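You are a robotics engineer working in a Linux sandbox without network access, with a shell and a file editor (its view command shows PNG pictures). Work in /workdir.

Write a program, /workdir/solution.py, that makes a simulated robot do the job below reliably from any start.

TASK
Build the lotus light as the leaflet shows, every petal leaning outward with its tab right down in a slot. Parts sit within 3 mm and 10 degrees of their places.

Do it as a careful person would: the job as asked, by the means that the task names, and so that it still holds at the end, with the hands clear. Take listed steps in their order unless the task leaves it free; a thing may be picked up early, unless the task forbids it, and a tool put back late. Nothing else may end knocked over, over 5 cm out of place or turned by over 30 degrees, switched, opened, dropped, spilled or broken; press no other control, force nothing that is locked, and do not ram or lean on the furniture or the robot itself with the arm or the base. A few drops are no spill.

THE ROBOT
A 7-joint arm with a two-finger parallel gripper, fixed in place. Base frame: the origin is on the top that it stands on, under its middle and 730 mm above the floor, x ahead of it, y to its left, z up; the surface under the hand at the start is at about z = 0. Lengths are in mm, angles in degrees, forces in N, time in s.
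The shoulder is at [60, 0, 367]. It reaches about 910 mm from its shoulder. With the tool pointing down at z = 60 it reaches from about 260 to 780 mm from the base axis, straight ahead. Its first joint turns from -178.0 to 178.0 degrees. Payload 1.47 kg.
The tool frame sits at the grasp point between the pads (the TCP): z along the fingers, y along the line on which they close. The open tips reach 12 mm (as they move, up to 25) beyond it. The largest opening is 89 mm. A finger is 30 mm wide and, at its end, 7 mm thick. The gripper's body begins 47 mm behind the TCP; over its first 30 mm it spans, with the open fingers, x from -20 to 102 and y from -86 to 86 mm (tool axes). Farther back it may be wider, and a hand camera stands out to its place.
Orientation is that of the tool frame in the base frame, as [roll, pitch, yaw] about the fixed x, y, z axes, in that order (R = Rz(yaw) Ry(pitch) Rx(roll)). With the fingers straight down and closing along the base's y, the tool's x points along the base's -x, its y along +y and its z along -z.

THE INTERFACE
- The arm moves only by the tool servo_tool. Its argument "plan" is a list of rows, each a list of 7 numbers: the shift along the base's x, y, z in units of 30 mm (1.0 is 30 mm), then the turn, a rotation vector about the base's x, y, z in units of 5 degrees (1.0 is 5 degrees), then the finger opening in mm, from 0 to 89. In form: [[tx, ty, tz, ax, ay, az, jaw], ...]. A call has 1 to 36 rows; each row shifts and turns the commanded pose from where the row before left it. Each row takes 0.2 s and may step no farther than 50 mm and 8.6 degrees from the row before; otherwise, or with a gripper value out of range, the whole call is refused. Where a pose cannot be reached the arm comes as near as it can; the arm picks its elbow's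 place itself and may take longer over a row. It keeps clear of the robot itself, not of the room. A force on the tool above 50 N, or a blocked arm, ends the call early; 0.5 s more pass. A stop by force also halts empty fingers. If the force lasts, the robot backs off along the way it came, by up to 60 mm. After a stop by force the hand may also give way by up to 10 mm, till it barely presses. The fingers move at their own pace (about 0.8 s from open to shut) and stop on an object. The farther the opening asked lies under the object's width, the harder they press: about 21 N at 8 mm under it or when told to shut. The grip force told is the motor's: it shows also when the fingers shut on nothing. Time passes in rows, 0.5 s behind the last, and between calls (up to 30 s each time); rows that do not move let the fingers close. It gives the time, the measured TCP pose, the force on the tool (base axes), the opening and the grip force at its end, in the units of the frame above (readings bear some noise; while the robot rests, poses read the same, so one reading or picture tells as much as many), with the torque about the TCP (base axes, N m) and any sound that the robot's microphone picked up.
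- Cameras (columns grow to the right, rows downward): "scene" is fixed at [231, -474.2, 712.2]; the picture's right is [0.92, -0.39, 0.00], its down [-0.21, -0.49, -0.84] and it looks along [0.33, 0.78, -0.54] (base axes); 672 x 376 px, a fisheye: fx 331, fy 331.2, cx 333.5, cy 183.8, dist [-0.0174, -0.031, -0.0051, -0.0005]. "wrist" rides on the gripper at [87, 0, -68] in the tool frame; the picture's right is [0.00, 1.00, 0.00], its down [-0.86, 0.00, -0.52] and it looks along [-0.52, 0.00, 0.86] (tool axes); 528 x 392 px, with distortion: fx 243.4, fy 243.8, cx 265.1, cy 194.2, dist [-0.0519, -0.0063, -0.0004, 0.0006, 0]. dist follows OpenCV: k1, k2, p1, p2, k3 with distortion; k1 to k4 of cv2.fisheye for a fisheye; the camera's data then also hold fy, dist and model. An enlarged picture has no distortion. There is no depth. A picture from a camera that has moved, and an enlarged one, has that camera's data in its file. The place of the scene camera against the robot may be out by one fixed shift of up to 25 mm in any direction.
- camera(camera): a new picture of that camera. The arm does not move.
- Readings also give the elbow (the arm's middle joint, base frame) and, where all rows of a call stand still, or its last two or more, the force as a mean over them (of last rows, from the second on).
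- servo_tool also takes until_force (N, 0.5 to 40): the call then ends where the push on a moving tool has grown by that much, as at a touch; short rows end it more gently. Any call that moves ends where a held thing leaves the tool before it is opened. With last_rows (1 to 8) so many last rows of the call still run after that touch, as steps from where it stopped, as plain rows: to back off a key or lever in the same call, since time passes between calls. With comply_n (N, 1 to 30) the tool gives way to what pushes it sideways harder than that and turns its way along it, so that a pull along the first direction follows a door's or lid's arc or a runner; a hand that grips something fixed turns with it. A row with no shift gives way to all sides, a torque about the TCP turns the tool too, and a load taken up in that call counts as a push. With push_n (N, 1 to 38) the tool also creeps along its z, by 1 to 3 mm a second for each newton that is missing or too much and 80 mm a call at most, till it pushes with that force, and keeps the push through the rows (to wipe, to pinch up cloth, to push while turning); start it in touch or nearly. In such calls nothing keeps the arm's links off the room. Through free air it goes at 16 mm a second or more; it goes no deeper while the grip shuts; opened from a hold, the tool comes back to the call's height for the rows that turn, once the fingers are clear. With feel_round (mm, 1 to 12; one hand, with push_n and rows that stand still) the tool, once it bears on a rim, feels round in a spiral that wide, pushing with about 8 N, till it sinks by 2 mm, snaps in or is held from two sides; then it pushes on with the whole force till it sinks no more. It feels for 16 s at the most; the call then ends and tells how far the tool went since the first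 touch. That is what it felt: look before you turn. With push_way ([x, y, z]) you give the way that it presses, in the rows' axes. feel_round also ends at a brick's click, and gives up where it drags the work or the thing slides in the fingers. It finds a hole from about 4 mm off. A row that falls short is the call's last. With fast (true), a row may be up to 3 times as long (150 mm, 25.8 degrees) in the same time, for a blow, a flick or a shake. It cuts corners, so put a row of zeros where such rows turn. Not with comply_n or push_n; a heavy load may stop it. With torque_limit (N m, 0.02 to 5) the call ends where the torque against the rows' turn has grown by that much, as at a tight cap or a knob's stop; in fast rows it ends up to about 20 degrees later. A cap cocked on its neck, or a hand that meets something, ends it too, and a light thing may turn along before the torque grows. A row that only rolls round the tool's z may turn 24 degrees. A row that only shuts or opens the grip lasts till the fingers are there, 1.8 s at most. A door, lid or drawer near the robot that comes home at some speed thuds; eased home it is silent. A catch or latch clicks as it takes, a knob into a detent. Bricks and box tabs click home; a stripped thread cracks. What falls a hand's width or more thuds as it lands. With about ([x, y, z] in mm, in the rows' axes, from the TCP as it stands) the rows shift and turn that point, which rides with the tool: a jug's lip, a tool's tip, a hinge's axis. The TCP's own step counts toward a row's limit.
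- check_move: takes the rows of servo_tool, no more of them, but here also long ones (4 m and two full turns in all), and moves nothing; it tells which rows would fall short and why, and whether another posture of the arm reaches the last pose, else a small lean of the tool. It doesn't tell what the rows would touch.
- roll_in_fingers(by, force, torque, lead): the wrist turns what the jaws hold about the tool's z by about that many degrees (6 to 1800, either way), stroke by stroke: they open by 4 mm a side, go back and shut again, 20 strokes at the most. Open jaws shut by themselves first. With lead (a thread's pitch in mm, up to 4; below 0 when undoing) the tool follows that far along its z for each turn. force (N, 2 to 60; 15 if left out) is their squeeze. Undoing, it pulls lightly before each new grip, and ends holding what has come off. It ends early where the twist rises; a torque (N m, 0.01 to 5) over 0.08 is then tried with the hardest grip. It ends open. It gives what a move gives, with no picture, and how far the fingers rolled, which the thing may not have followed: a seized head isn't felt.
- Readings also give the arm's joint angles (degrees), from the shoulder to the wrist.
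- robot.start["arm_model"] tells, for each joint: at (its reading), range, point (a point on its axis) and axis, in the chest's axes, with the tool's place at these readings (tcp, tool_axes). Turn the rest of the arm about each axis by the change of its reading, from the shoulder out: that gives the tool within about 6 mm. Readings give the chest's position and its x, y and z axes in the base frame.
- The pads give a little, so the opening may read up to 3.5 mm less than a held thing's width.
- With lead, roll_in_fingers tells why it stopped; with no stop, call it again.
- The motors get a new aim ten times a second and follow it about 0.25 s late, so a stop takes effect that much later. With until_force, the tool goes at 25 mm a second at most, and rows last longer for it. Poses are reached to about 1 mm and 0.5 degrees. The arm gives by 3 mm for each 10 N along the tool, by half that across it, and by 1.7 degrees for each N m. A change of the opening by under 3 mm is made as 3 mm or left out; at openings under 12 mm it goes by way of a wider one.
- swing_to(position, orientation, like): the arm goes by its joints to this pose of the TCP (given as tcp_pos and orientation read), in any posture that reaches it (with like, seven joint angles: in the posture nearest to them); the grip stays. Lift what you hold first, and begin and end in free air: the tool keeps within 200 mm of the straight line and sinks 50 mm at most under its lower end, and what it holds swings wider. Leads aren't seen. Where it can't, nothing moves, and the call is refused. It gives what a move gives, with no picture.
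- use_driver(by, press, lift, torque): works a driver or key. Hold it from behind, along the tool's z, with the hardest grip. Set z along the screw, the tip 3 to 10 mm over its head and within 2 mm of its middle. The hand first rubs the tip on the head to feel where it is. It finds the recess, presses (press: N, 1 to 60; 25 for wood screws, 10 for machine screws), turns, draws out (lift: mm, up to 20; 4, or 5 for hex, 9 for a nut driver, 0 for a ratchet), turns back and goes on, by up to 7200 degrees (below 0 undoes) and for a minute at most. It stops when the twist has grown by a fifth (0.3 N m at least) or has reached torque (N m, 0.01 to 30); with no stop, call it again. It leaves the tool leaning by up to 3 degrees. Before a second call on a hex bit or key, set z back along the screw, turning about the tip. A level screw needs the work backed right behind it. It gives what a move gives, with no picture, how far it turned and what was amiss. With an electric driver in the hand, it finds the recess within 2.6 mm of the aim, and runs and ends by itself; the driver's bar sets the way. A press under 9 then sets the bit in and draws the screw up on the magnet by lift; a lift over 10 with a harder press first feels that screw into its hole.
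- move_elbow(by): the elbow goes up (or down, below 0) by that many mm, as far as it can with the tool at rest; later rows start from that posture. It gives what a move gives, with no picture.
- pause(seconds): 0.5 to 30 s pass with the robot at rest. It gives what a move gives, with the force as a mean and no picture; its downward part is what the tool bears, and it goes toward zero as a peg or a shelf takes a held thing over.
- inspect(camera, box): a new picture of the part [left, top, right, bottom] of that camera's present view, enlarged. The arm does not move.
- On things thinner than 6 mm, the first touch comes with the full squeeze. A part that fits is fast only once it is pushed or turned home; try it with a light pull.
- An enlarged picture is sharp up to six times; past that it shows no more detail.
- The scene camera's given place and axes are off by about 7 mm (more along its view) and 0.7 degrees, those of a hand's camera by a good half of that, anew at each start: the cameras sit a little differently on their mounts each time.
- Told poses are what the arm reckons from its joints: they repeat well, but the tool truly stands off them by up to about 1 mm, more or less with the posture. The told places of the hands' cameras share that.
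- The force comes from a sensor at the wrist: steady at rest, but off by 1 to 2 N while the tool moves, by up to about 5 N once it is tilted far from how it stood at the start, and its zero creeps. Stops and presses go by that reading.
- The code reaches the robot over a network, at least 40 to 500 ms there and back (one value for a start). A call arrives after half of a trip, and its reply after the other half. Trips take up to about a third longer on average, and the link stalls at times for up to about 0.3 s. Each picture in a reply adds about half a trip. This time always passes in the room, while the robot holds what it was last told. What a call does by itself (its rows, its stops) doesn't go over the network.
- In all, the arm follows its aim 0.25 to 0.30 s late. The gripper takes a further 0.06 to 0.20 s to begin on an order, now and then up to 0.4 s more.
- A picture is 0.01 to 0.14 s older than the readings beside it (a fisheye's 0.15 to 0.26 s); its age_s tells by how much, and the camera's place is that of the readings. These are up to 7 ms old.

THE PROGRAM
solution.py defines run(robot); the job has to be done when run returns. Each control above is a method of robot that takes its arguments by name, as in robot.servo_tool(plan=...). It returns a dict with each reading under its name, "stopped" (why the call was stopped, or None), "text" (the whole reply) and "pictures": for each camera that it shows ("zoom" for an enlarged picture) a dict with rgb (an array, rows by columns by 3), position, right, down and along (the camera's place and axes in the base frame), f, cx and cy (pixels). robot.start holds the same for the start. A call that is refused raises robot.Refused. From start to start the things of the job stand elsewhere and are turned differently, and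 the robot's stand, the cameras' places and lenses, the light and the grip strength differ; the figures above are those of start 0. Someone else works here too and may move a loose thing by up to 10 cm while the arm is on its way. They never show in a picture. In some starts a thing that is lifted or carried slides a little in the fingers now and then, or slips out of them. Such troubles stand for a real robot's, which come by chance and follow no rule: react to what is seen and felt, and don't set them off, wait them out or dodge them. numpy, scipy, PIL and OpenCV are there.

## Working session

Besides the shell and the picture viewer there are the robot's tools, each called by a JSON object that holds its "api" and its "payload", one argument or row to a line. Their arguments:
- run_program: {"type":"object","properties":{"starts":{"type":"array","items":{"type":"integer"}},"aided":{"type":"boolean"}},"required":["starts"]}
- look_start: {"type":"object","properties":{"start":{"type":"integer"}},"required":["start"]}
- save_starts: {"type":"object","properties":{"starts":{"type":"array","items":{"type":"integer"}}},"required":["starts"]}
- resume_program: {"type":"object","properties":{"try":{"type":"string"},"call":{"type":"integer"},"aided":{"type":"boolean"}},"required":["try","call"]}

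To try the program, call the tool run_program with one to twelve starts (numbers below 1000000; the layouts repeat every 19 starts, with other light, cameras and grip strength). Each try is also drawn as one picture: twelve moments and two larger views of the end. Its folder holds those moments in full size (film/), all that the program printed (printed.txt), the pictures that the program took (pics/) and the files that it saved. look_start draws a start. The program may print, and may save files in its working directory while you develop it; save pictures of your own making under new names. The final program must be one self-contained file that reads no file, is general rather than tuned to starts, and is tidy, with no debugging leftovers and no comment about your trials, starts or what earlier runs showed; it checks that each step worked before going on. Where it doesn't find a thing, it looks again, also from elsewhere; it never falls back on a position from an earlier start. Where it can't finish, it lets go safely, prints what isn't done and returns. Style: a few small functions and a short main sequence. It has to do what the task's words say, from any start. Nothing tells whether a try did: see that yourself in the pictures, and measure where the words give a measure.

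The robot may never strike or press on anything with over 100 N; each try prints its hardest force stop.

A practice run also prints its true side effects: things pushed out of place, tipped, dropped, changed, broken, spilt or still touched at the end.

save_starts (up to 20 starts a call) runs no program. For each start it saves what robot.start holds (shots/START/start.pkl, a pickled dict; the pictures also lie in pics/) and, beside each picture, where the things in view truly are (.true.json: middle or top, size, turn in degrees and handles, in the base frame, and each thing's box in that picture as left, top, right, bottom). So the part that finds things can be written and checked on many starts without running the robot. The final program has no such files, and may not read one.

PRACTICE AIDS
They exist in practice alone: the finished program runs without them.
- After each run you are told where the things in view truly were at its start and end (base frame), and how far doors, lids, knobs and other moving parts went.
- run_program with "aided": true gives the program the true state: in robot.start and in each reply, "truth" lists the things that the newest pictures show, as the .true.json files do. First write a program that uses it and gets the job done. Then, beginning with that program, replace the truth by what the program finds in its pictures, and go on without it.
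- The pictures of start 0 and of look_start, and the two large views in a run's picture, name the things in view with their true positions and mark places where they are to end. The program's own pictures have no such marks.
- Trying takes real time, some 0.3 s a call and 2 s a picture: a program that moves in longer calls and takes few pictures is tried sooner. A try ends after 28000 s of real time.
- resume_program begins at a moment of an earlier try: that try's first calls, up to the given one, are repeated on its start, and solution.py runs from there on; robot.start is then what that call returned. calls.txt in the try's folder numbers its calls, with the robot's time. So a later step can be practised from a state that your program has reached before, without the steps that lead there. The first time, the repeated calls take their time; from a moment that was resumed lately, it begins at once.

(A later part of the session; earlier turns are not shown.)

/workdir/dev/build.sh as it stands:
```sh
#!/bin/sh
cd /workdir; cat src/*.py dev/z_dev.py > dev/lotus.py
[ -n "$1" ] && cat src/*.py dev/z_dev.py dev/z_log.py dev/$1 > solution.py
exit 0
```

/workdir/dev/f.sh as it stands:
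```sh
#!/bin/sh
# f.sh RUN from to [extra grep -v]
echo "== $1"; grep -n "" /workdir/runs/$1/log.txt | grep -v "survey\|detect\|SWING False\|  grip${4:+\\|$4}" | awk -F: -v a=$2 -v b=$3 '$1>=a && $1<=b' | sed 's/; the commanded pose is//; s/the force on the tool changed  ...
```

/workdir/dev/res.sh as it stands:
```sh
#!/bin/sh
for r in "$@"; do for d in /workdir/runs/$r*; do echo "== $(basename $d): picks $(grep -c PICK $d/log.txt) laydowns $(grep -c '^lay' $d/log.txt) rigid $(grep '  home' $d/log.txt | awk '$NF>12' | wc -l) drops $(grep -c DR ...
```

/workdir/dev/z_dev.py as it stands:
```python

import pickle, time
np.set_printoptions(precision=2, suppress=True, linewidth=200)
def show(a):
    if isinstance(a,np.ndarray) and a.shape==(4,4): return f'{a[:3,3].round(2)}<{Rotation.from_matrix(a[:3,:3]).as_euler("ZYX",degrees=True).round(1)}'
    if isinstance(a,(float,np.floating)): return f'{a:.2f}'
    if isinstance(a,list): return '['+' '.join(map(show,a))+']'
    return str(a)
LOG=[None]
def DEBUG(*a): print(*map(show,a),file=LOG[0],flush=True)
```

View /tmp/a.png

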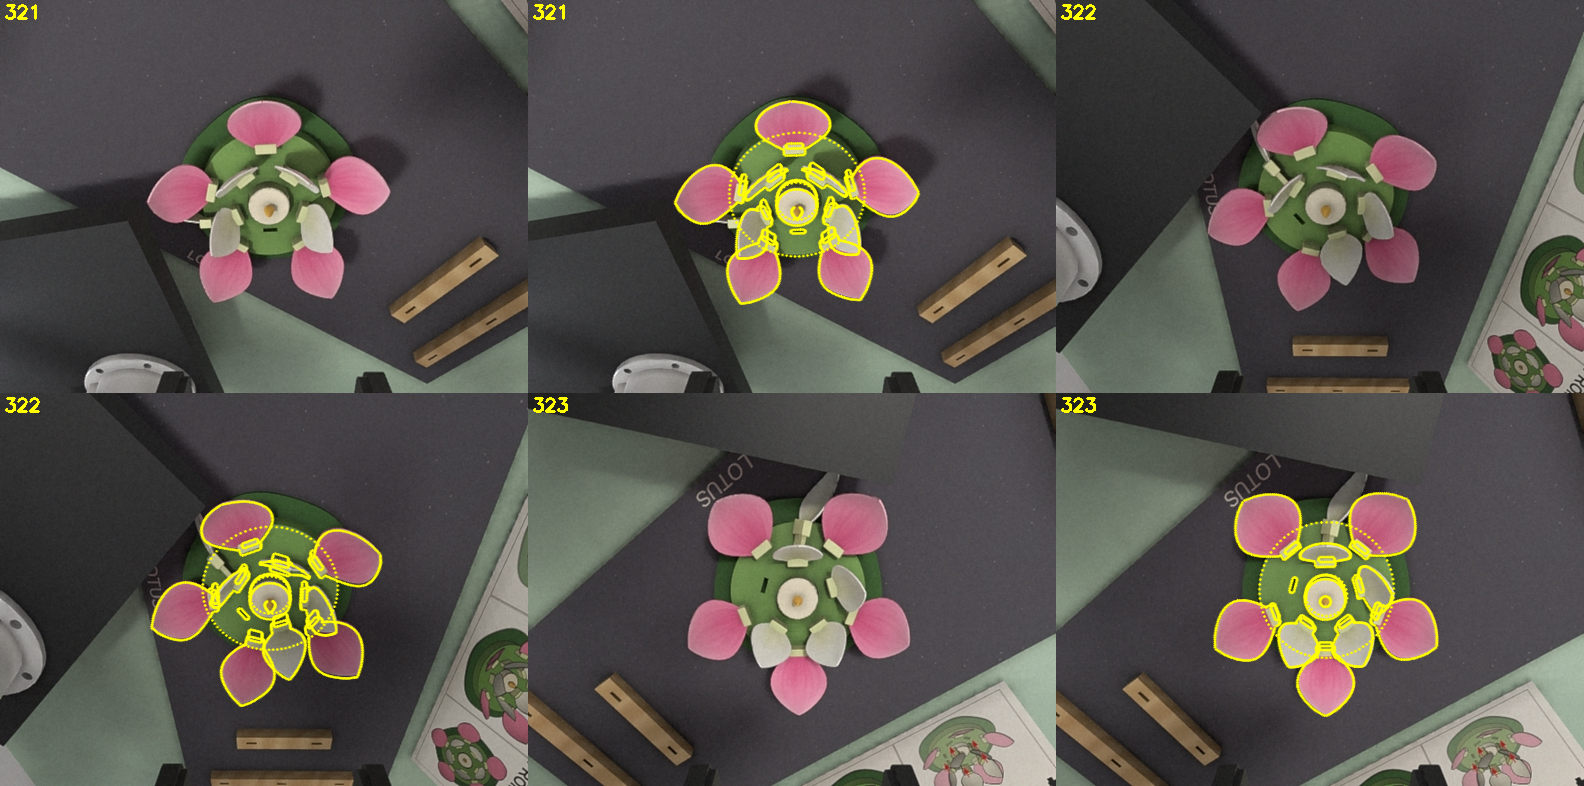

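View /tmp/m1.png

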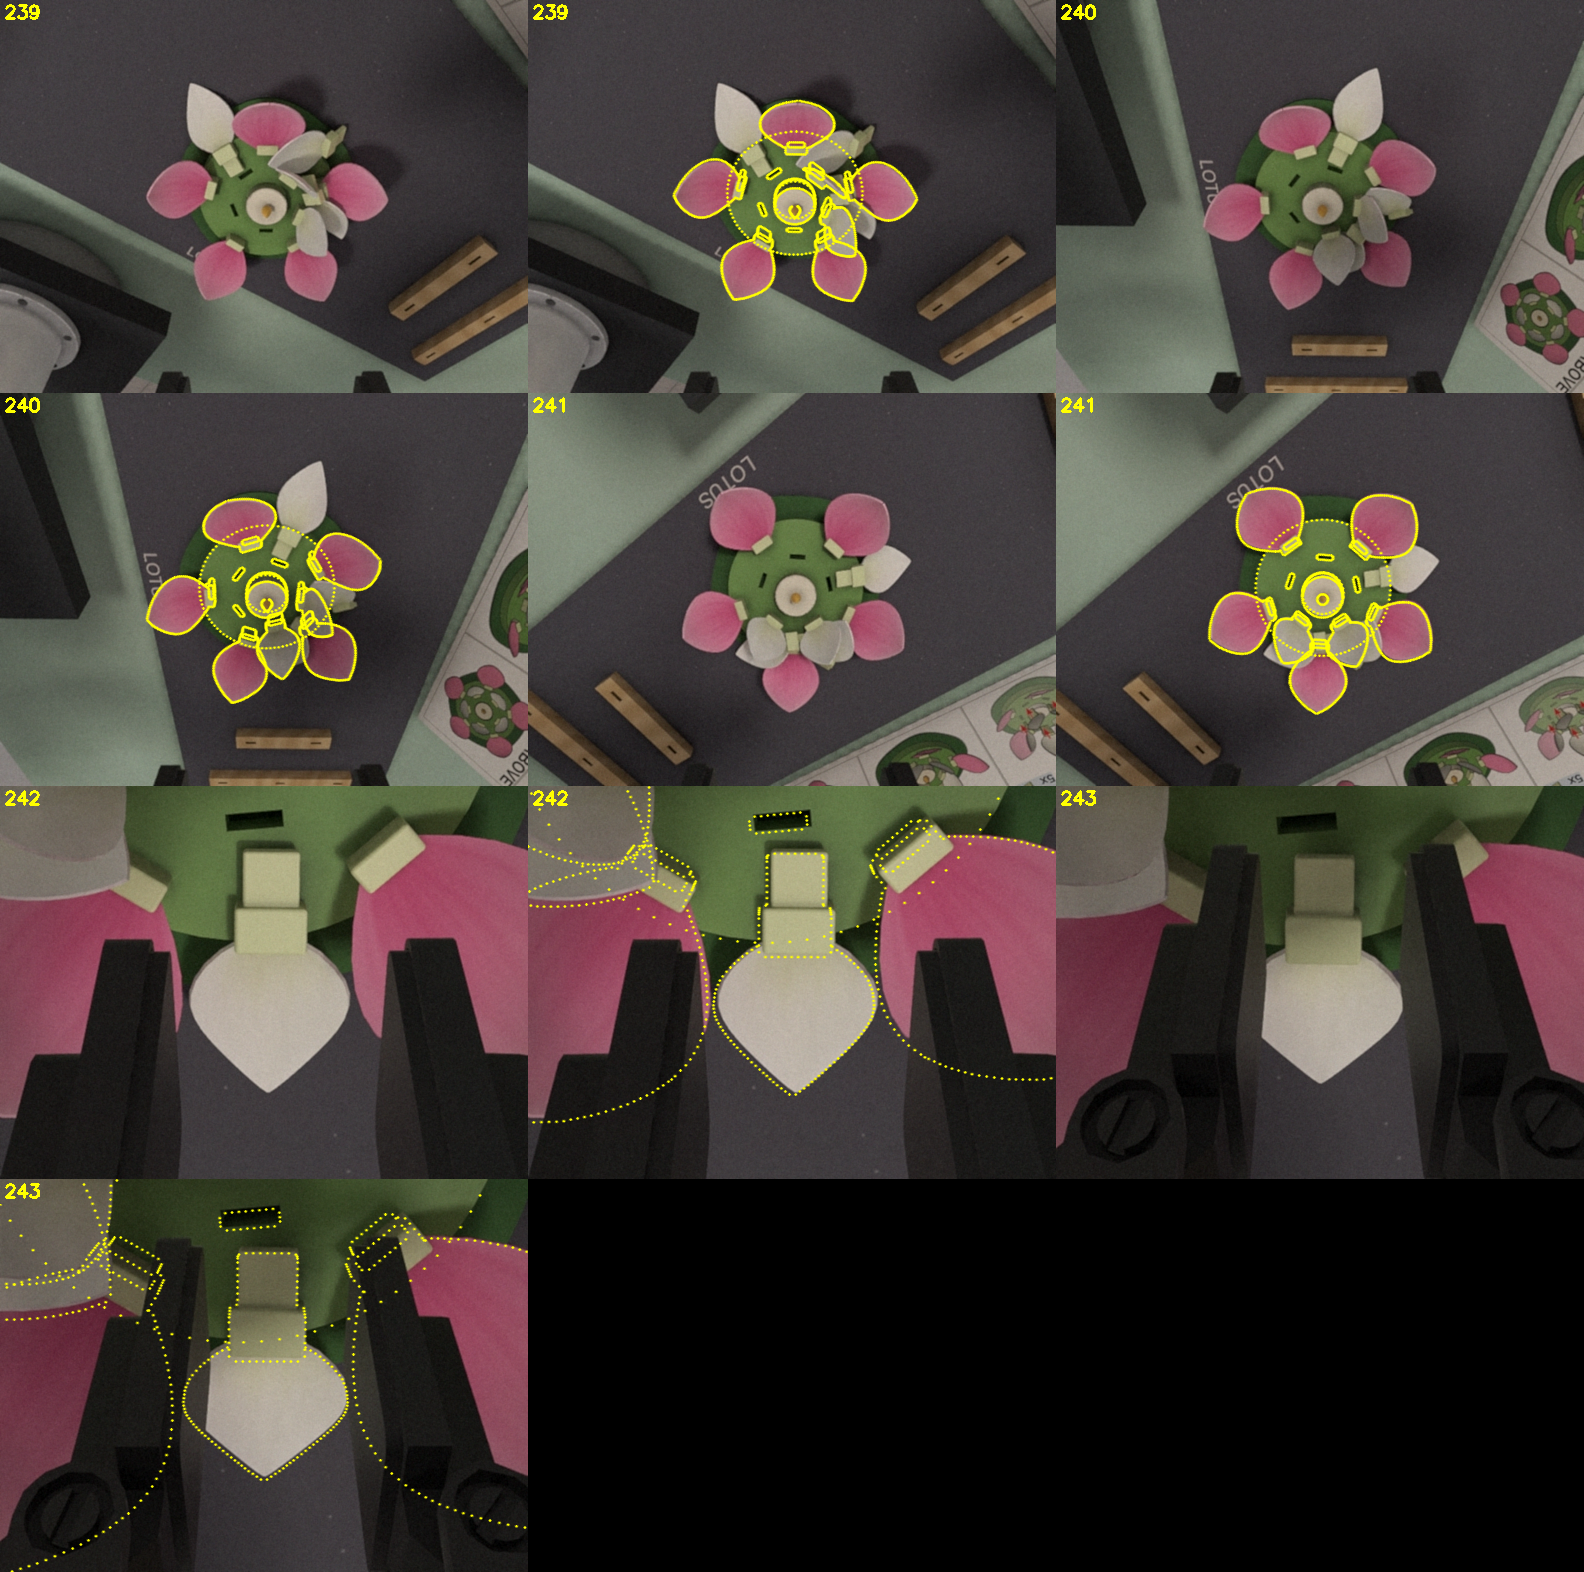

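```bash
cd /workdir; sh dev/build.sh z_full.py; python -c "import ast;ast.parse(open('solution.py').read())"
```

```text
(no output)
```

{"api": "run_program", "payload": {
  "starts": [19,20,21,22,23,24,25,26,27,28]
}}

```text
start 19: the program ran to its end; ended at 1206 s after 809 calls; force stops 0; side effects: none; picture: runs/038_start19/film.png
truly, at the start (base frame, mm): electric tea light middle [407.0, -196.0, 25.0], turned -118.0 degrees; pink lotus petal middle [224.0, 297.0, 40.0], turned -90.0 degrees; pink lotus petal middle [314.0, 297.0, 40.0], turned -90.0 degrees; pink lotus petal middle [404.0, 297.0, 40.0], turned -90.0 degrees; pink lotus petal middle [269.0, 187.0, 40.0], turned -90.0 degrees; pink lotus petal middle [359.0, 187.0, 40.0], turned -90.0 degrees; white lotus petal middle [224.0, -390.0, 45.0], turned -90.0 degrees; white lotus petal middle [314.0, -390.0, 45.0], turned -90.0 degrees; white lotus petal middle [505.0, -340.0, 6.0], turned 44.0 degrees; white lotus petal middle [269.0, -290.0, 45.0], turned -90.0 degrees; white lotus petal middle [359.0, -290.0, 45.0], turned -90.0 degrees; lotus leaflet middle [589.0, -50.0, 133.0], turned -90.0 degrees; lotus project board middle [324.0, -50.0, 11.0], turned -90.0 degrees; lotus base middle [289.0, -50.0, 16.0], turned -90.0 degrees
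truly, at the end (base frame, mm): electric tea light middle [290.0, -50.0, 37.0], turned -120.0 degrees; pink lotus petal middle [355.0, -89.0, 44.0], turned -31.0 degrees; pink lotus petal middle [272.0, -124.0, 44.0], turned -103.0 degrees; pink lotus petal middle [261.0, 20.0, 44.0], turned 113.0 degrees; pink lotus petal middle [348.0, -1.0, 44.0], turned 41.0 degrees; pink lotus petal middle [214.0, -56.0, 44.0], turned -175.0 degrees; white lotus petal middle [332.0, -47.0, 49.0], turned 4.0 degrees; white lotus petal middle [300.0, -8.0, 49.0], turned 77.0 degrees; white lotus petal middle [253.0, -28.0, 49.0], turned 149.0 degrees; white lotus petal middle [306.0, -90.0, 49.0], turned -67.0 degrees; white lotus petal middle [257.0, -78.0, 49.0], turned -140.0 degrees; lotus base middle [290.0, -50.0, 16.0], turned -85.0 degrees; lotus project board middle [324.0, -50.0, 11.0], turned -90.0 degrees; lotus leaflet middle [589.0, -50.0, 133.0], turned -90.0 degrees
Looking again: the pink petal did not go into its seat.
Looking again: the pink petal has left the fingers.
Looking again: the pink petal has left the fingers.
Looking again: the white petal is no longer where it was.
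Looking again: the white petal is no longer where it was.
The lotus light is built.

start 20: the program ran to its end; ended at 1420 s after 830 calls; force stops 0; side effects: none; picture: runs/038_start20/film.png
truly, at the start (base frame, mm): electric tea light middle [618.0, -61.0, 25.0], turned -45.0 degrees; pink lotus petal middle [160.0, 156.0, 40.0], turned -45.0 degrees; pink lotus petal middle [204.0, 212.0, 22.0], turned -170.0 degrees; pink lotus petal middle [288.0, 284.0, 40.0], turned -45.0 degrees; pink lotus petal middle [270.0, 110.0, 40.0], turned -45.0 degrees; pink lotus petal middle [334.0, 174.0, 40.0], turned -45.0 degrees; white lotus petal middle [545.0, -378.0, 4.0], turned -108.0 degrees; white lotus petal middle [710.0, -266.0, 45.0], turned -45.0 degrees; white lotus petal middle [819.0, -144.0, 9.0], turned 35.0 degrees; white lotus petal middle [607.0, -227.0, 45.0], turned -45.0 degrees; white lotus petal middle [671.0, -163.0, 45.0], turned -45.0 degrees; lotus base middle [452.0, -43.0, 16.0], turned -45.0 degrees; lotus project board middle [477.0, -18.0, 11.0], turned -45.0 degrees
truly, at the end (base frame, mm): electric tea light middle [453.0, -41.0, 37.0], turned -46.0 degrees; pink lotus petal middle [467.0, 34.0, 44.0], turned 79.0 degrees; pink lotus petal middle [398.0, -93.0, 44.0], turned -137.0 degrees; pink lotus petal middle [528.0, -31.0, 44.0], turned 7.0 degrees; pink lotus petal middle [387.0, -4.0, 44.0], turned 151.0 degrees; pink lotus petal middle [485.0, -110.0, 44.0], turned -65.0 degrees; white lotus petal middle [411.0, -46.0, 49.0], turned -173.0 degrees; white lotus petal middle [445.0, -83.0, 49.0], turned -101.0 degrees; white lotus petal middle [434.0, -2.0, 49.0], turned 115.0 degrees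; white lotus petal middle [491.0, -61.0, 49.0], turned -29.0 degrees; white lotus petal middle [484.0, -12.0, 49.0], turned 43.0 degrees; lotus base middle [453.0, -41.0, 16.0], turned -47.0 degrees; lotus project board middle [477.0, -19.0, 11.0], turned -45.0 degrees; lotus leaflet middle [664.0, 169.0, 133.0], turned -45.0 degrees
Looking again: the pink petal could not be brought over its seat.
Looking again: the pink petal has left the fingers.
Looking again: the pink petal could not be made out in the fingers.
Looking again: the pink petal has slid in the fingers.
Looking again: the pink petal has slid in the fingers.
Looking again: the pink petal has slid in the fingers.
Looking again: the pink petal has left the fingers.
Looking again: the pink petal has left the fingers.
The lotus light is built.

start 21: the program ran to its end; ended at 848 s after 533 calls; force stops 0; side effects: none; picture: runs/038_start21/film.png
truly, at the start (base frame, mm): electric tea light middle [393.0, -205.0, 25.0], turned -139.0 degrees; pink lotus petal middle [224.0, 297.0, 40.0], turned -90.0 degrees; pink lotus petal middle [323.0, 292.0, 21.0], turned 52.0 degrees; pink lotus petal middle [404.0, 297.0, 40.0], turned -90.0 degrees; pink lotus petal middle [269.0, 187.0, 40.0], turned -90.0 degrees; pink lotus petal middle [359.0, 187.0, 40.0], turned -90.0 degrees; white lotus petal middle [224.0, -390.0, 45.0], turned -90.0 degrees; white lotus petal middle [314.0, -390.0, 45.0], turned -90.0 degrees; white lotus petal middle [504.0, -332.0, 6.0], turned 57.0 degrees; white lotus petal middle [269.0, -290.0, 45.0], turned -90.0 degrees; white lotus petal middle [359.0, -290.0, 45.0], turned -90.0 degrees; lotus leaflet middle [595.0, -59.0, 133.0], turned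 -89.0 degrees; lotus project board middle [324.0, -50.0, 11.0], turned -90.0 degrees; lotus base middle [289.0, -50.0, 16.0], turned -90.0 degrees
truly, at the end (base frame, mm): electric tea light middle [290.0, -49.0, 37.0], turned -132.0 degrees; pink lotus petal middle [352.0, -92.0, 44.0], turned -35.0 degrees; pink lotus petal middle [214.0, -50.0, 44.0], turned -179.0 degrees; pink lotus petal middle [265.0, 23.0, 44.0], turned 109.0 degrees; pink lotus petal middle [350.0, -3.0, 44.0], turned 37.0 degrees; pink lotus petal middle [268.0, -121.0, 44.0], turned -107.0 degrees; white lotus petal middle [333.0, -48.0, 49.0], turned 1.0 degrees; white lotus petal middle [303.0, -8.0, 49.0], turned 73.0 degrees; white lotus petal middle [255.0, -24.0, 49.0], turned 145.0 degrees; white lotus petal middle [304.0, -89.0, 49.0], turned -71.0 degrees; white lotus petal middle [256.0, -75.0, 49.0], turned -143.0 degrees; lotus base middle [290.0, -49.0, 16.0], turned -89.0 degrees; lotus project board middle [324.0, -50.0, 11.0], turned -90.0 degrees; lotus leaflet middle [595.0, -59.0, 133.0], turned -89.0 degrees
Looking again: the tea light is no longer where it was.
The lotus light is built.

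start 22: the program ran to its end; ended at 963 s after 596 calls; force stops 0; side effects: none; picture: runs/038_start22/film.png
truly, at the start (base frame, mm): electric tea light middle [648.0, -94.0, 25.0], turned 42.0 degrees; pink lotus petal middle [160.0, 156.0, 40.0], turned -45.0 degrees; pink lotus petal middle [229.0, 190.0, 10.0], turned -156.0 degrees; pink lotus petal middle [304.0, 318.0, 13.0], turned 94.0 degrees; pink lotus petal middle [270.0, 110.0, 40.0], turned -45.0 degrees; pink lotus petal middle [334.0, 174.0, 40.0], turned -45.0 degrees; white lotus petal middle [646.0, -329.0, 45.0], turned -45.0 degrees; white lotus petal middle [710.0, -266.0, 45.0], turned -45.0 degrees; white lotus petal middle [774.0, -202.0, 45.0], turned -45.0 degrees; white lotus petal middle [607.0, -227.0, 45.0], turned -45.0 degrees; white lotus petal middle [671.0, -163.0, 45.0], turned -45.0 degrees; lotus leaflet middle [668.0, 172.0, 133.0], turned -46.0 degrees
truly, at the end (base frame, mm): electric tea light middle [450.0, -45.0, 37.0], turned 46.0 degrees; pink lotus petal middle [462.0, 29.0, 44.0], turned 81.0 degrees; pink lotus petal middle [396.0, -99.0, 44.0], turned -135.0 degrees; pink lotus petal middle [383.0, -11.0, 44.0], turned 153.0 degrees; pink lotus petal middle [525.0, -34.0, 44.0], turned 9.0 degrees; pink lotus petal middle [485.0, -113.0, 44.0], turned -63.0 degrees; white lotus petal middle [481.0, -15.0, 49.0], turned 45.0 degrees; white lotus petal middle [431.0, -8.0, 49.0], turned 117.0 degrees; white lotus petal middle [409.0, -52.0, 50.0], turned -171.0 degrees; white lotus petal middle [488.0, -65.0, 49.0], turned -27.0 degrees; white lotus petal middle [443.0, -87.0, 49.0], turned -99.0 degrees; lotus base middle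 [450.0, -45.0, 16.0], turned -45.0 degrees; lotus project board middle [476.0, -20.0, 11.0], turned -45.0 degrees
Looking again: the fingers met something on the way to the pink petal.
The lotus light is built.

start 23: the program ran to its end; ended at 730 s after 537 calls; force stops 0; side effects: none; picture: runs/038_start23/film.png
truly, at the start (base frame, mm): electric tea light middle [378.0, 204.0, 25.0], turned -89.0 degrees; pink lotus petal middle [-52.0, 368.0, 40.0], turned -45.0 degrees; pink lotus petal middle [12.0, 432.0, 40.0], turned -45.0 degrees; pink lotus petal middle [109.0, 508.0, 10.0], turned 20.0 degrees; pink lotus petal middle [54.0, 317.0, 16.0], turned 71.0 degrees; pink lotus petal middle [121.0, 386.0, 40.0], turned -45.0 degrees; white lotus petal middle [371.0, -132.0, 9.0], turned 178.0 degrees; white lotus petal middle [498.0, -54.0, 45.0], turned -45.0 degrees; white lotus petal middle [561.0, 10.0, 45.0], turned -45.0 degrees; white lotus petal middle [342.0, -51.0, 10.0], turned -137.0 degrees; white lotus petal middle [459.0, 49.0, 45.0], turned -45.0 degrees; lotus leaflet middle [508.0, 331.0, 133.0], turned -45.0 degrees; lotus base middle [240.0, 169.0, 16.0], turned -45.0 degrees; lotus project board middle [264.0, 194.0, 11.0], turned -45.0 degrees
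truly, at the end (base frame, mm): electric tea light middle [242.0, 169.0, 37.0], turned -73.0 degrees; pink lotus petal middle [316.0, 181.0, 44.0], turned 10.0 degrees; pink lotus petal middle [253.0, 244.0, 44.0], turned 82.0 degrees; pink lotus petal middle [174.0, 202.0, 44.0], turned 154.0 degrees; pink lotus petal middle [189.0, 115.0, 44.0], turned -134.0 degrees; pink lotus petal middle [277.0, 102.0, 44.0], turned -62.0 degrees; white lotus petal middle [199.0, 162.0, 49.0], turned -170.0 degrees; white lotus petal middle [280.0, 150.0, 49.0], turned -26.0 degrees; white lotus petal middle [222.0, 207.0, 49.0], turned 118.0 degrees; white lotus petal middle [235.0, 126.0, 49.0], turned -98.0 degrees; white lotus petal middle [271.0, 199.0, 49.0], turned 46.0 degrees; lotus base middle [242.0, 169.0, 16.0], turned -44.0 degrees; lotus project board middle [264.0, 194.0, 11.0], turned -45.0 degrees; lotus leaflet middle [508.0, 331.0, 133.0], turned -45.0 degrees
The lotus light is built.

start 24: the program ran to its end; ended at 1015 s after 781 calls; force stops 0; side effects: none; picture: runs/038_start24/film.png
truly, at the start (base frame, mm): electric tea light middle [426.0, -413.0, 25.0], turned 12.0 degrees; pink lotus petal middle [224.0, -3.0, 40.0], turned -90.0 degrees; pink lotus petal middle [326.0, -19.0, 17.0], turned 62.0 degrees; pink lotus petal middle [404.0, -3.0, 40.0], turned -90.0 degrees; pink lotus petal middle [269.0, -113.0, 40.0], turned -90.0 degrees; pink lotus petal middle [359.0, -113.0, 40.0], turned -90.0 degrees; white lotus petal middle [224.0, -690.0, 45.0], turned -90.0 degrees; white lotus petal middle [314.0, -690.0, 45.0], turned -90.0 degrees; white lotus petal middle [475.0, -659.0, 8.0], turned 155.0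 degrees; white lotus petal middle [269.0, -590.0, 45.0], turned -90.0 degrees; white lotus petal middle [359.0, -590.0, 45.0], turned -90.0 degrees; lotus base middle [289.0, -350.0, 16.0], turned -90.0 degrees; lotus project board middle [324.0, -350.0, 11.0], turned -90.0 degrees; lotus leaflet middle [594.0, -344.0, 133.0], turned -90.0 degrees
truly, at the end (base frame, mm): electric tea light middle [284.0, -348.0, 37.0], turned 17.0 degrees; pink lotus petal middle [342.0, -396.0, 44.0], turned -40.0 degrees; pink lotus petal middle [265.0, -274.0, 44.0], turned 104.0 degrees; pink lotus petal middle [208.0, -343.0, 44.0], turned 176.0 degrees; pink lotus petal middle [256.0, -418.0, 44.0], turned -112.0 degrees; pink lotus petal middle [348.0, -306.0, 44.0], turned 32.0 degrees; white lotus petal middle [295.0, -389.0, 49.0], turned -76.0 degrees; white lotus petal middle [248.0, -370.0, 49.0], turned -148.0 degrees; white lotus petal middle [251.0, -320.0, 49.0], turned 140.0 degrees; white lotus petal middle [327.0, -350.0, 49.0], turned -4.0 degrees; white lotus petal middle [300.0, -307.0, 49.0], turned 68.0 degrees; lotus base middle [284.0, -347.0, 16.0], turned -94.0 degrees; lotus project board middle [324.0, -350.0, 11.0], turned -90.0 degrees
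Looking again: the pink petal is no longer where it was.
Looking again: the pink petal did not go into its seat.
Looking again: the base was not where it had been.
Looking again: the white petal has left the fingers.
Looking again: the white petal did not go into its seat.
Looking again: the white petal did not go into its seat.
Looking again: the white petal has left the fingers.
The lotus light is built.

start 25: the program ran to its end; ended at 1020 s after 758 calls; force stops 0; side effects: none; picture: runs/038_start25/film.png
truly, at the start (base frame, mm): electric tea light middle [450.0, -116.0, 25.0], turned -98.0 degrees; pink lotus petal middle [180.0, 312.0, 10.0], turned 147.0 degrees; pink lotus petal middle [314.0, 297.0, 40.0], turned -90.0 degrees; pink lotus petal middle [404.0, 297.0, 40.0], turned -90.0 degrees; pink lotus petal middle [269.0, 187.0, 40.0], turned -90.0 degrees; pink lotus petal middle [359.0, 187.0, 40.0], turned -90.0 degrees; white lotus petal middle [224.0, -390.0, 45.0], turned -90.0 degrees; white lotus petal middle [314.0, -390.0, 45.0], turned -90.0 degrees; white lotus petal middle [404.0, -390.0, 45.0], turned -90.0 degrees; white lotus petal middle [269.0, -290.0, 45.0], turned -90.0 degrees; white lotus petal middle [359.0, -290.0, 45.0], turned -90.0 degrees; lotus base middle [289.0, -50.0, 16.0], turned -90.0 degrees; lotus project board middle [324.0, -50.0, 11.0], turned -90.0 degrees; lotus leaflet middle [596.0, -53.0, 133.0], turned -91.0 degrees
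truly, at the end (base frame, mm): electric tea light middle [282.0, -58.0, 37.0], turned -127.0 degrees; pink lotus petal middle [266.0, 16.0, 44.0], turned 103.0 degrees; pink lotus petal middle [207.0, -51.0, 45.0], turned 175.0 degrees; pink lotus petal middle [253.0, -128.0, 44.0], turned -113.0 degrees; pink lotus petal middle [340.0, -108.0, 44.0], turned -41.0 degrees; pink lotus petal middle [348.0, -19.0, 44.0], turned 31.0 degrees; white lotus petal middle [326.0, -62.0, 49.0], turned -5.0 degrees; white lotus petal middle [300.0, -19.0, 49.0], turned 67.0 degrees; white lotus petal middle [250.0, -30.0, 49.0], turned 139.0 degrees; white lotus petal middle [292.0, -100.0, 49.0], turned -77.0 degrees; white lotus petal middle [246.0, -80.0, 49.0], turned -149.0 degrees; lotus base middle [283.0, -58.0, 16.0], turned -95.0 degrees; lotus project board middle [324.0, -51.0, 11.0], turned -90.0 degrees; lotus leaflet middle [596.0, -53.0, 133.0], turned -91.0 degrees
Looking again: the pink petal has left the fingers.
Looking again: the base was not where it had been.
The lotus light is built.

start 26: the program ran to its end; ended at 713 s after 525 calls; force stops 0; side effects: none; picture: runs/038_start26/film.png
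truly, at the start (base frame, mm): electric tea light middle [408.0, -151.0, 25.0], turned 72.0 degrees; pink lotus petal middle [173.0, 356.0, 14.0], turned 23.0 degrees; pink lotus petal middle [314.0, 347.0, 40.0], turned -90.0 degrees; pink lotus petal middle [404.0, 347.0, 40.0], turned -90.0 degrees; pink lotus petal middle [269.0, 237.0, 40.0], turned -90.0 degrees; pink lotus petal middle [359.0, 237.0, 40.0], turned -90.0 degrees; white lotus petal middle [224.0, -340.0, 45.0], turned -90.0 degrees; white lotus petal middle [314.0, -340.0, 45.0], turned -90.0 degrees; white lotus petal middle [469.0, -326.0, 10.0], turned 14.0 degrees; white lotus petal middle [269.0, -240.0, 45.0], turned -90.0 degrees; white lotus petal middle [359.0, -240.0, 45.0], turned -90.0 degrees; lotus leaflet middle [597.0, -32.0, 133.0], turned -92.0 degrees; lotus project board middle [324.0, 0.0, 11.0], turned -90.0 degrees; lotus base middle [289.0, 0.0, 16.0], turned -90.0 degrees
truly, at the end (base frame, mm): electric tea light middle [289.0, 1.0, 37.0], turned 94.0 degrees; pink lotus petal middle [213.0, 1.0, 44.0], turned -180.0 degrees; pink lotus petal middle [350.0, 46.0, 44.0], turned 36.0 degrees; pink lotus petal middle [265.0, 73.0, 44.0], turned 108.0 degrees; pink lotus petal middle [350.0, -44.0, 44.0], turned -36.0 degrees; pink lotus petal middle [266.0, -71.0, 44.0], turned -108.0 degrees; white lotus petal middle [331.0, 1.0, 49.0], turned 0.0 degrees; white lotus petal middle [302.0, 42.0, 49.0], turned 72.0 degrees; white lotus petal middle [255.0, 25.0, 50.0], turned 144.0 degrees; white lotus petal middle [302.0, -40.0, 49.0], turned -71.0 degrees; white lotus petal middle [254.0, -25.0, 49.0], turned -144.0 degrees; lotus base middle [289.0, 1.0, 16.0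], turned -90.0 degrees; lotus project board middle [324.0, 0.0, 11.0], turned -90.0 degrees; lotus leaflet middle [597.0, -32.0, 133.0], turned -92.0 degrees
Looking again: the tea light could not be brought over its seat.
The lotus light is built.

start 27: the program ran to its end; ended at 659 s after 496 calls; force stops 0; side effects: none; picture: runs/038_start27/film.png
truly, at the start (base frame, mm): electric tea light middle [455.0, 83.0, 25.0], turned 92.0 degrees; pink lotus petal middle [157.0, 519.0, 7.0], turned 80.0 degrees; pink lotus petal middle [314.0, 497.0, 40.0], turned -90.0 degrees; pink lotus petal middle [404.0, 497.0, 40.0], turned -90.0 degrees; pink lotus petal middle [276.0, 402.0, 22.0], turned 30.0 degrees; pink lotus petal middle [359.0, 387.0, 40.0], turned -90.0 degrees; white lotus petal middle [224.0, -190.0, 45.0], turned -90.0 degrees; white lotus petal middle [314.0, -190.0, 45.0], turned -90.0 degrees; white lotus petal middle [404.0, -190.0, 45.0], turned -90.0 degrees; white lotus petal middle [269.0, -90.0, 45.0], turned -90.0 degrees; white lotus petal middle [359.0, -90.0, 45.0], turned -90.0 degrees; lotus leaflet middle [595.0, 156.0, 133.0], turned -90.0 degrees; lotus project board middle [324.0, 150.0, 11.0], turned -90.0 degrees; lotus base middle [289.0, 150.0, 16.0], turned -90.0 degrees
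truly, at the end (base frame, mm): electric tea light middle [290.0, 140.0, 37.0], turned 78.0 degrees; pink lotus petal middle [215.0, 135.0, 44.0], turned -177.0 degrees; pink lotus petal middle [354.0, 98.0, 44.0], turned -33.0 degrees; pink lotus petal middle [270.0, 66.0, 44.0], turned -105.0 degrees; pink lotus petal middle [349.0, 187.0, 44.0], turned 39.0 degrees; pink lotus petal middle [264.0, 210.0, 44.0], turned 111.0 degrees; white lotus petal middle [333.0, 141.0, 49.0], turned 4.0 degrees; white lotus petal middle [305.0, 99.0, 49.0], turned -69.0 degrees; white lotus petal middle [257.0, 113.0, 50.0], turned -141.0 degrees; white lotus petal middle [301.0, 180.0, 50.0], turned 75.0 degrees; white lotus petal middle [255.0, 163.0, 49.0], turned 147.0 degrees; lotus base middle [290.0, 139.0, 16.0], turned -87.0 degrees; lotus project board middle [324.0, 150.0, 11.0], turned -90.0 degrees
Looking again: the pink petal is no longer where it was.
The lotus light is built.

start 28: the program ran to its end; ended at 822 s after 513 calls; force stops 0; side effects: none; picture: runs/038_start28/film.png
truly, at the start (base frame, mm): electric tea light middle [440.0, -120.0, 25.0], turned -164.0 degrees; pink lotus petal middle [224.0, 247.0, 40.0], turned -90.0 degrees; pink lotus petal middle [314.0, 247.0, 40.0], turned -90.0 degrees; pink lotus petal middle [404.0, 247.0, 40.0], turned -90.0 degrees; pink lotus petal middle [269.0, 137.0, 40.0], turned -90.0 degrees; pink lotus petal middle [359.0, 137.0, 40.0], turned -90.0 degrees; white lotus petal middle [224.0, -440.0, 45.0], turned -90.0 degrees; white lotus petal middle [314.0, -440.0, 45.0], turned -90.0 degrees; white lotus petal middle [404.0, -440.0, 45.0], turned -90.0 degrees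; white lotus petal middle [269.0, -340.0, 45.0], turned -90.0 degrees; white lotus petal middle [359.0, -340.0, 45.0], turned -90.0 degrees; lotus leaflet middle [589.0, -100.0, 133.0], turned -90.0 degrees; lotus project board middle [324.0, -100.0, 11.0], turned -90.0 degrees; lotus base middle [289.0, -100.0, 16.0], turned -90.0 degrees
truly, at the end (base frame, mm): electric tea light middle [289.0, -99.0, 37.0], turned 180.0 degrees; pink lotus petal middle [351.0, -143.0, 44.0], turned -36.0 degrees; pink lotus petal middle [266.0, -171.0, 44.0], turned -108.0 degrees; pink lotus petal middle [213.0, -99.0, 44.0], turned -180.0 degrees; pink lotus petal middle [351.0, -54.0, 44.0], turned 36.0 degrees; pink lotus petal middle [266.0, -27.0, 44.0], turned 108.0 degrees; white lotus petal middle [332.0, -99.0, 49.0], turned 0.0 degrees; white lotus petal middle [303.0, -58.0, 49.0], turned 73.0 degrees; white lotus petal middle [255.0, -74.0, 50.0], turned 145.0 degrees; white lotus petal middle [303.0, -140.0, 49.0], turned -72.0 degrees; white lotus petal middle [255.0, -124.0, 49.0], turned -143.0 degrees; lotus base middle [289.0, -99.0, 16.0], turned -90.0 degrees; lotus project board middle [324.0, -100.0, 11.0], turned -90.0 degrees; lotus leaflet middle [589.0, -100.0, 133.0], turned -90.0 degrees
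The lotus light is built.
```

```bash
cd /workdir; cp -r src src_v038; sh dev/res.sh 038; cat > dev/chk.py <<'E'
import sys,re,numpy as np
# checks "truly, at the end" lines pasted on stdin
E
ls runs/038_start19 | grep -v pkl
```

```text
== 038_start19: picks 18 laydowns 3 rigid 4 drops 0 t 1200.80
338:!! the pink petal did not go into its seat.
347:!! the pink petal has left the fingers.
502:!! the pink petal has left the fingers.
585:!! the white petal is no longer where it was.
752:!! the white petal is no longer where it was.
883:!! The lotus light is built.
== 038_start20: picks 18 laydowns 4 rigid 2 drops 0 t 1415.60
157:  move 330.20 short by [ -0.08  -0.12 -24.68]  [out of reach, approached as far as the arm can: row 2 (row 2: the arm would meet the robot's body;
166:!! the pink petal could not be brought over its seat.
180:!! the pink petal has left the fingers.
242:!! the pink petal could not be made out in the fingers.
379:!! the pink petal has slid in the fingers.
396:!! the pink petal has slid in the fingers.
413:!! the pink petal has slid in the fingers.
422:!! the pink petal has left the fingers.
517:!! the pink petal has left the fingers.
866:!! The lotus light is built.
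== 038_start21: picks 13 laydowns 1 rigid 3 drops 0 t 844.30
29:!! the tea light is no longer where it was.
585:!! The lotus light is built.
== 038_start22: picks 15 laydowns 3 rigid 2 drops 0 t 958.40
268:!! the fingers met something on the way to the pink petal.
687:!! The lotus light is built.
== 038_start23: picks 12 laydowns 1 rigid 3 drops 0 t 725.50
250:SWING True [ 38. -50.   0. 135. -70.  11. -43.] [  65.    5.  -64.  145. -151.  -43.   43.] [   4.  -46.   18.  113. -147.  -21.   50.] None
635:!! The lotus light is built.
== 038_start24: picks 14 laydowns 1 rigid 3 drops 0 t 1010.60
253:!! the pink petal is no longer where it was.
386:!! the pink petal did not go into its seat.
413:!! the base was not where it had been.
685:!! the white petal has left the fingers.
801:!! the white petal did not go into its seat.
912:!! the white petal did not go into its seat.
950:!! the white petal has left the fingers.
968:!! The lotus light is built.
== 038_start25: picks 16 laydowns 3 rigid 4 drops 0 t 1016.30
162:!! the pink petal has left the fingers.
462:!! the base was not where it had been.
771:  move 942.10 short by [-0.16  0.75  7.  ]  [out of reach, approached as far as the arm can: row 3 (row 3: the arm would meet the robot's body; sh
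877:!! The lotus light is built.
== 038_start26: picks 12 laydowns 1 rigid 2 drops 0 t 709.20
39:  move 100.30 short by [ 0.01 -0.22 18.62] stopped in row 10: the arm was blocked (arm near the robot's body); th []
40:!! the tea light could not be brought over its seat.
583:!! The lotus light is built.
== 038_start27: picks 13 laydowns 1 rigid 1 drops 0 t 655.50
286:!! the pink petal is no longer where it was.
580:!! The lotus light is built.
== 038_start28: picks 11 laydowns 0 rigid 3 drops 0 t 816.80
569:!! The lotus light is built.
calls.txt
film
film.png
log.txt
pics
printed.txt
solution.py
```

```bash
cd /workdir; sh dev/f.sh 038_start26 20 60; sh dev/f.sh 038_start20 140 185; sh dev/f.sh 038_start25 760 785
```

```text
== 038_start26
22:PICK tea light [ 83.82 -151.75 6.32]<[-5.5 -0.2 -1. ] hold 0 [-5. 0. 18.06]<[120. 0. 0.] lean 1.04 8.50
23: reach 1 True [-88. -8. 66. 146. 10. 37. 34.]
24:photo 13 77.00 [ 409.3 -155.5 190. ]<[-65.5 -1. 179.7]
25: seen [ 0.31 -0.06 0.85]<[0. 0.1 0.8] 0.77
26:photo 14 78.60 [ 410. -155.7 85.8]<[-65.4 -0.1 180. ]
27: seen [ 0.56 -0.29 0.58]<[0.1 0.2 1. ] 0.78
28: closed 38.20 24.20 [-0.10 0.00 0.10]
30:photo 15 91.30 [ 409.7 -156.6 127.9]<[-65.4 -0.2 180. ]
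31: held [-0.45 0.48 -0.3 ]<[ 4.4 0. -0. ] 0.61 38.20 24.60
32: reach 3 True [-82. 14. 55. 146. -25. 28. 60.]
33:place tea light [-5.68 0.15 34.47]<[ -64.3 -0.1 -179.9] True True
35:photo 16 96.60 [292.1 -5.5 128.7]<[ -52.2 0.1 -179.9]
36: held [-0.13 0.24 -0.19]<[-4.5 0.3 0.2] 0.56 38.20 24.40
37:photo 17 96.60 [292.1 -5.5 128.7]<[ -52.2 0.1 -179.9]
38: base [-0.19 0.29 0.04]<[-0. 0. -0.] 0.96
39: move 100.30 short by [ 0.01 -0.22 18.62] stopped in row 10: the arm was blocked (arm near the robot's body); th
40:!! Looking again: the tea light could not be brought over its seat.
42:photo 18 101.20 [292.6 -4.9 91.4]<[ -49.4 -0.4 -179.9]
43: held [ 0.02 -0.03 0. ]<[-2.3 -0. -0. ] 0.60 38.20 24.80
44: leg [-17. -39. 20. 174. 18. 45. 36.] [ 85. -20. -74. 148. 150. -41. -99.] z 189.00 297.00 lean 48 len 473.00 1.00
47: reach 1 True [ 85. -19. -74. 148. 151. -42. -100.]
48:place tea light [-5.91 0.16 34.67]<[ -57.5 -0.3 -179.8] True True
50:photo 19 110.90 [292.3 -4.7 190. ]<[-45.5 -0.2 180. ]
51: held [ 0.21 -0.19 0.09]<[-1.1 -0.3 -0.1] 0.63 38.20 24.10
52:photo 20 110.90 [292.3 -4.7 190. ]<[-45.5 -0.2 180. ]
53: base [-0.13 -0.24 0.07]<[ 0. 0. -0.] 0.97
55:photo 21 117.70 [291.8 -4.1 72.5]<[ -44.5 -0.2 -179.9]
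56: held [-0.09 0.04 -0.05]<[0.2 0.1 0. ] 0.59 38.20 23.90
57: base [ 0.18 0.02 -0.05]<[ 0. 0. -0.] 0.97
58: foot [-0.96 0.31 11.87]<[ 0.1 -0. 0.1] [-0.50 0.30 -0.10]
60:photo 22 119.20 [292.6 -4.3 63.1]<[ -44.5 -0.3 -179.9]
== 038_start20
140: home [0.31 0.01 0.29]<[0.2 1.2 0.3] [1.40 0.60 1.90] 49.20 2.20
141:photo 40 282.10 [522.4 -31.9 102.5]<[-170.1 2. 179.6]
142: base [-0.39 -0.24 -0.17]<[0. 0. 0.] 0.98
143: sits pink petal [ 0.3 0.07 -0.2 ]<[-0. 0.3 0.2] 0.89
144:PICK pink petal [-55.48 257.72 22.24]<[-89.2 0.4 -0.2] hold 0 [-5. 0. 12.5]<[0. 0. 0.] lean 0.45 35.43
145: reach 1 True [ -4. -43. 40. 171. 35. 50. -133.]
146:photo 41 291.90 [267.5 112.1 190. ]<[ 136. -0.1 -179.9]
147: seen [-0.6 0.51 -0.59]<[-0.7 0.7 0.4] 0.81
148:photo 42 294.00 [267.5 112.7 105.6]<[ 135.3 -1.3 -179.9]
149: seen [-0.84 0.67 -0.4 ]<[-0.6 1.3 0.5] 0.78
150: closed 55.60 23.60 [0.60 -0.30 0.30]
151: closed 56.00 16.10 [0.20 0.20 0.20]
152: closed 56.00 16.60 [-0.10 0.50 0.00]
154:photo 43 326.60 [268.2 112.3 89.6]<[135.4 -1.7 179.6]
155: held [-0.48 -0.22 0.45]<[ 0.1 1.4 -0.3] 0.78 56.00 16.00
156: reach 3 True [-81. 38. 84. 168. -79. 38. -57.]
157: move 330.20 short by [ -0.08 -0.12 -24.68] [out of reach, approached as far as the arm can: row 2 (row 2: the arm would meet the robot's body; short by 25.0 mm and 0
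158: move 333.80 short by [ -0.78 -0.01 -15.87] 
159:place pink petal [19.14 -0.18 38.48]<[179.9 -1.4 179.7] True True
161:photo 44 333.80 [ 483.7 -106.6 124.2]<[117. 1.6 179.7]
162: held [-0.03 -0.05 -0.03]<[-0.1 0. -0.2] 0.80 56.00 16.00
163:photo 45 333.80 [ 483.7 -106.6 124.2]<[117. 1.6 179.7]
164: base [0.73 0.02 0.3 ]<[-0. -0. 0.] 0.97
165: move 338.30 short by [-0.17 0.42 -8.83] 
166:!! Looking again: the pink petal could not be brought over its seat.
167: move 341.40 short by [-0.3 1.05 -5.46] 
169:photo 46 341.40 [ 484.7 -105.7 135. ]<[117. 1.6 179.6]
170: held [ 0.02 -0.07 -0.03]<[ 0. -0. -0.1] 0.80 56.00 15.60
171: move 343.90 short by [-0.48 0.73 -3.1 ] 
172: leg [-93. 72. 94. 129. -75. 82. -82.] [-10. -30. 0. 135. 153. -53. 72.] z 152.00 410.00 lean 53 len 906.00 279.00
177: reach 1 True [-38. 35. 36. 100. 154. -53. 72.]
178:place pink petal [19.15 -0.3 38.53]<[-180. -1.4 179.5] True True
180:!! Looking again: the pink petal has left the fingers.
181:photo 47 384.00 [332. -61.8 327.6]<[ 80.4 14.8 -180. ]
182:photo 48 387.40 [ 303. -146.6 343.4]<[ 135.1 -0.2 -179.9]
183:photo 49 398.80 [ 298.8 -161.5 343.6]<[-170. 0.1 -180. ]
== 038_start25
760: foot [ -0.09 0.14 -10.17]<[-0.7 -0.6 -0.7] [-0.50 0.30 0.30]
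762:photo 173 938.40 [244.3 -86.1 86.2]<[ 42.5 -1.4 176.4]
763: held [-0.12 0.1 0.06]<[0.2 0.5 0.3] 0.71 34.00 3.20
764: base [-0.16 -0.01 -0. ]<[-0.4 -0. -0. ] 0.93
765: foot [ 0.07 -0.01 3.45]<[ 0.3 0.1 -0.2] [-0.30 0.30 0.20]
767:photo 174 940.30 [244.7 -85.2 79.3]<[ 42. -1.3 176.5]
768: held [ 0.44 -0.03 -0.12]<[-0.2 -1. -0.2] 0.76 34.00 3.20
769: base [ 0.26 0.14 -0.03]<[ 0.2 -0. -0. ] 0.93
770: foot [ 0.34 -0.75 -3.56]<[-0.6 -1. -0.5] [-0.50 -0.10 0.30]
771: move 942.10 short by [-0.16 0.75 7. ] [out of reach, approached as far as the arm can: row 3 (row 3: the arm would meet the robot's body; short by 3.0 mm and 0.0 deg
773:photo 175 942.10 [244.2 -85.1 74.1]<[ 42. -1.3 176.4]
774: held [-0.32 -0.07 0.11]<[-0.1 0.4 -0.1] 0.75 34.00 3.80
775: base [ 0.34 0.76 -0.04]<[ 0.1 -0. -0. ] 0.91
776: foot [ 1.01 -0.74 -8.62]<[-0.9 -0.6 -0.6] [-0.30 0.40 0.50]
777: move 943.70 short by [-1.59 -0.58 5.13] 
779:photo 176 943.70 [243.2 -85.8 72.2]<[ 42.5 -0.8 176.7]
780: held [-0.82 -0.04 0.25]<[-0.4 1.3 -0.1] 0.74 34.00 3.10
781: base [-0.42 -1.02 -0.01]<[-0.5 -0. -0. ] 0.90
782: foot [ 0.72 -1.36 -10.42]<[-0.2 0.1 -0.9] [0.00 0.40 0.40]
783: move 945.40 short by [-0.06 0.25 2.08] 
785:photo 177 946.50 [243.5 -86.8 86.4]<[ 42.2 0.3 176.5]
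```

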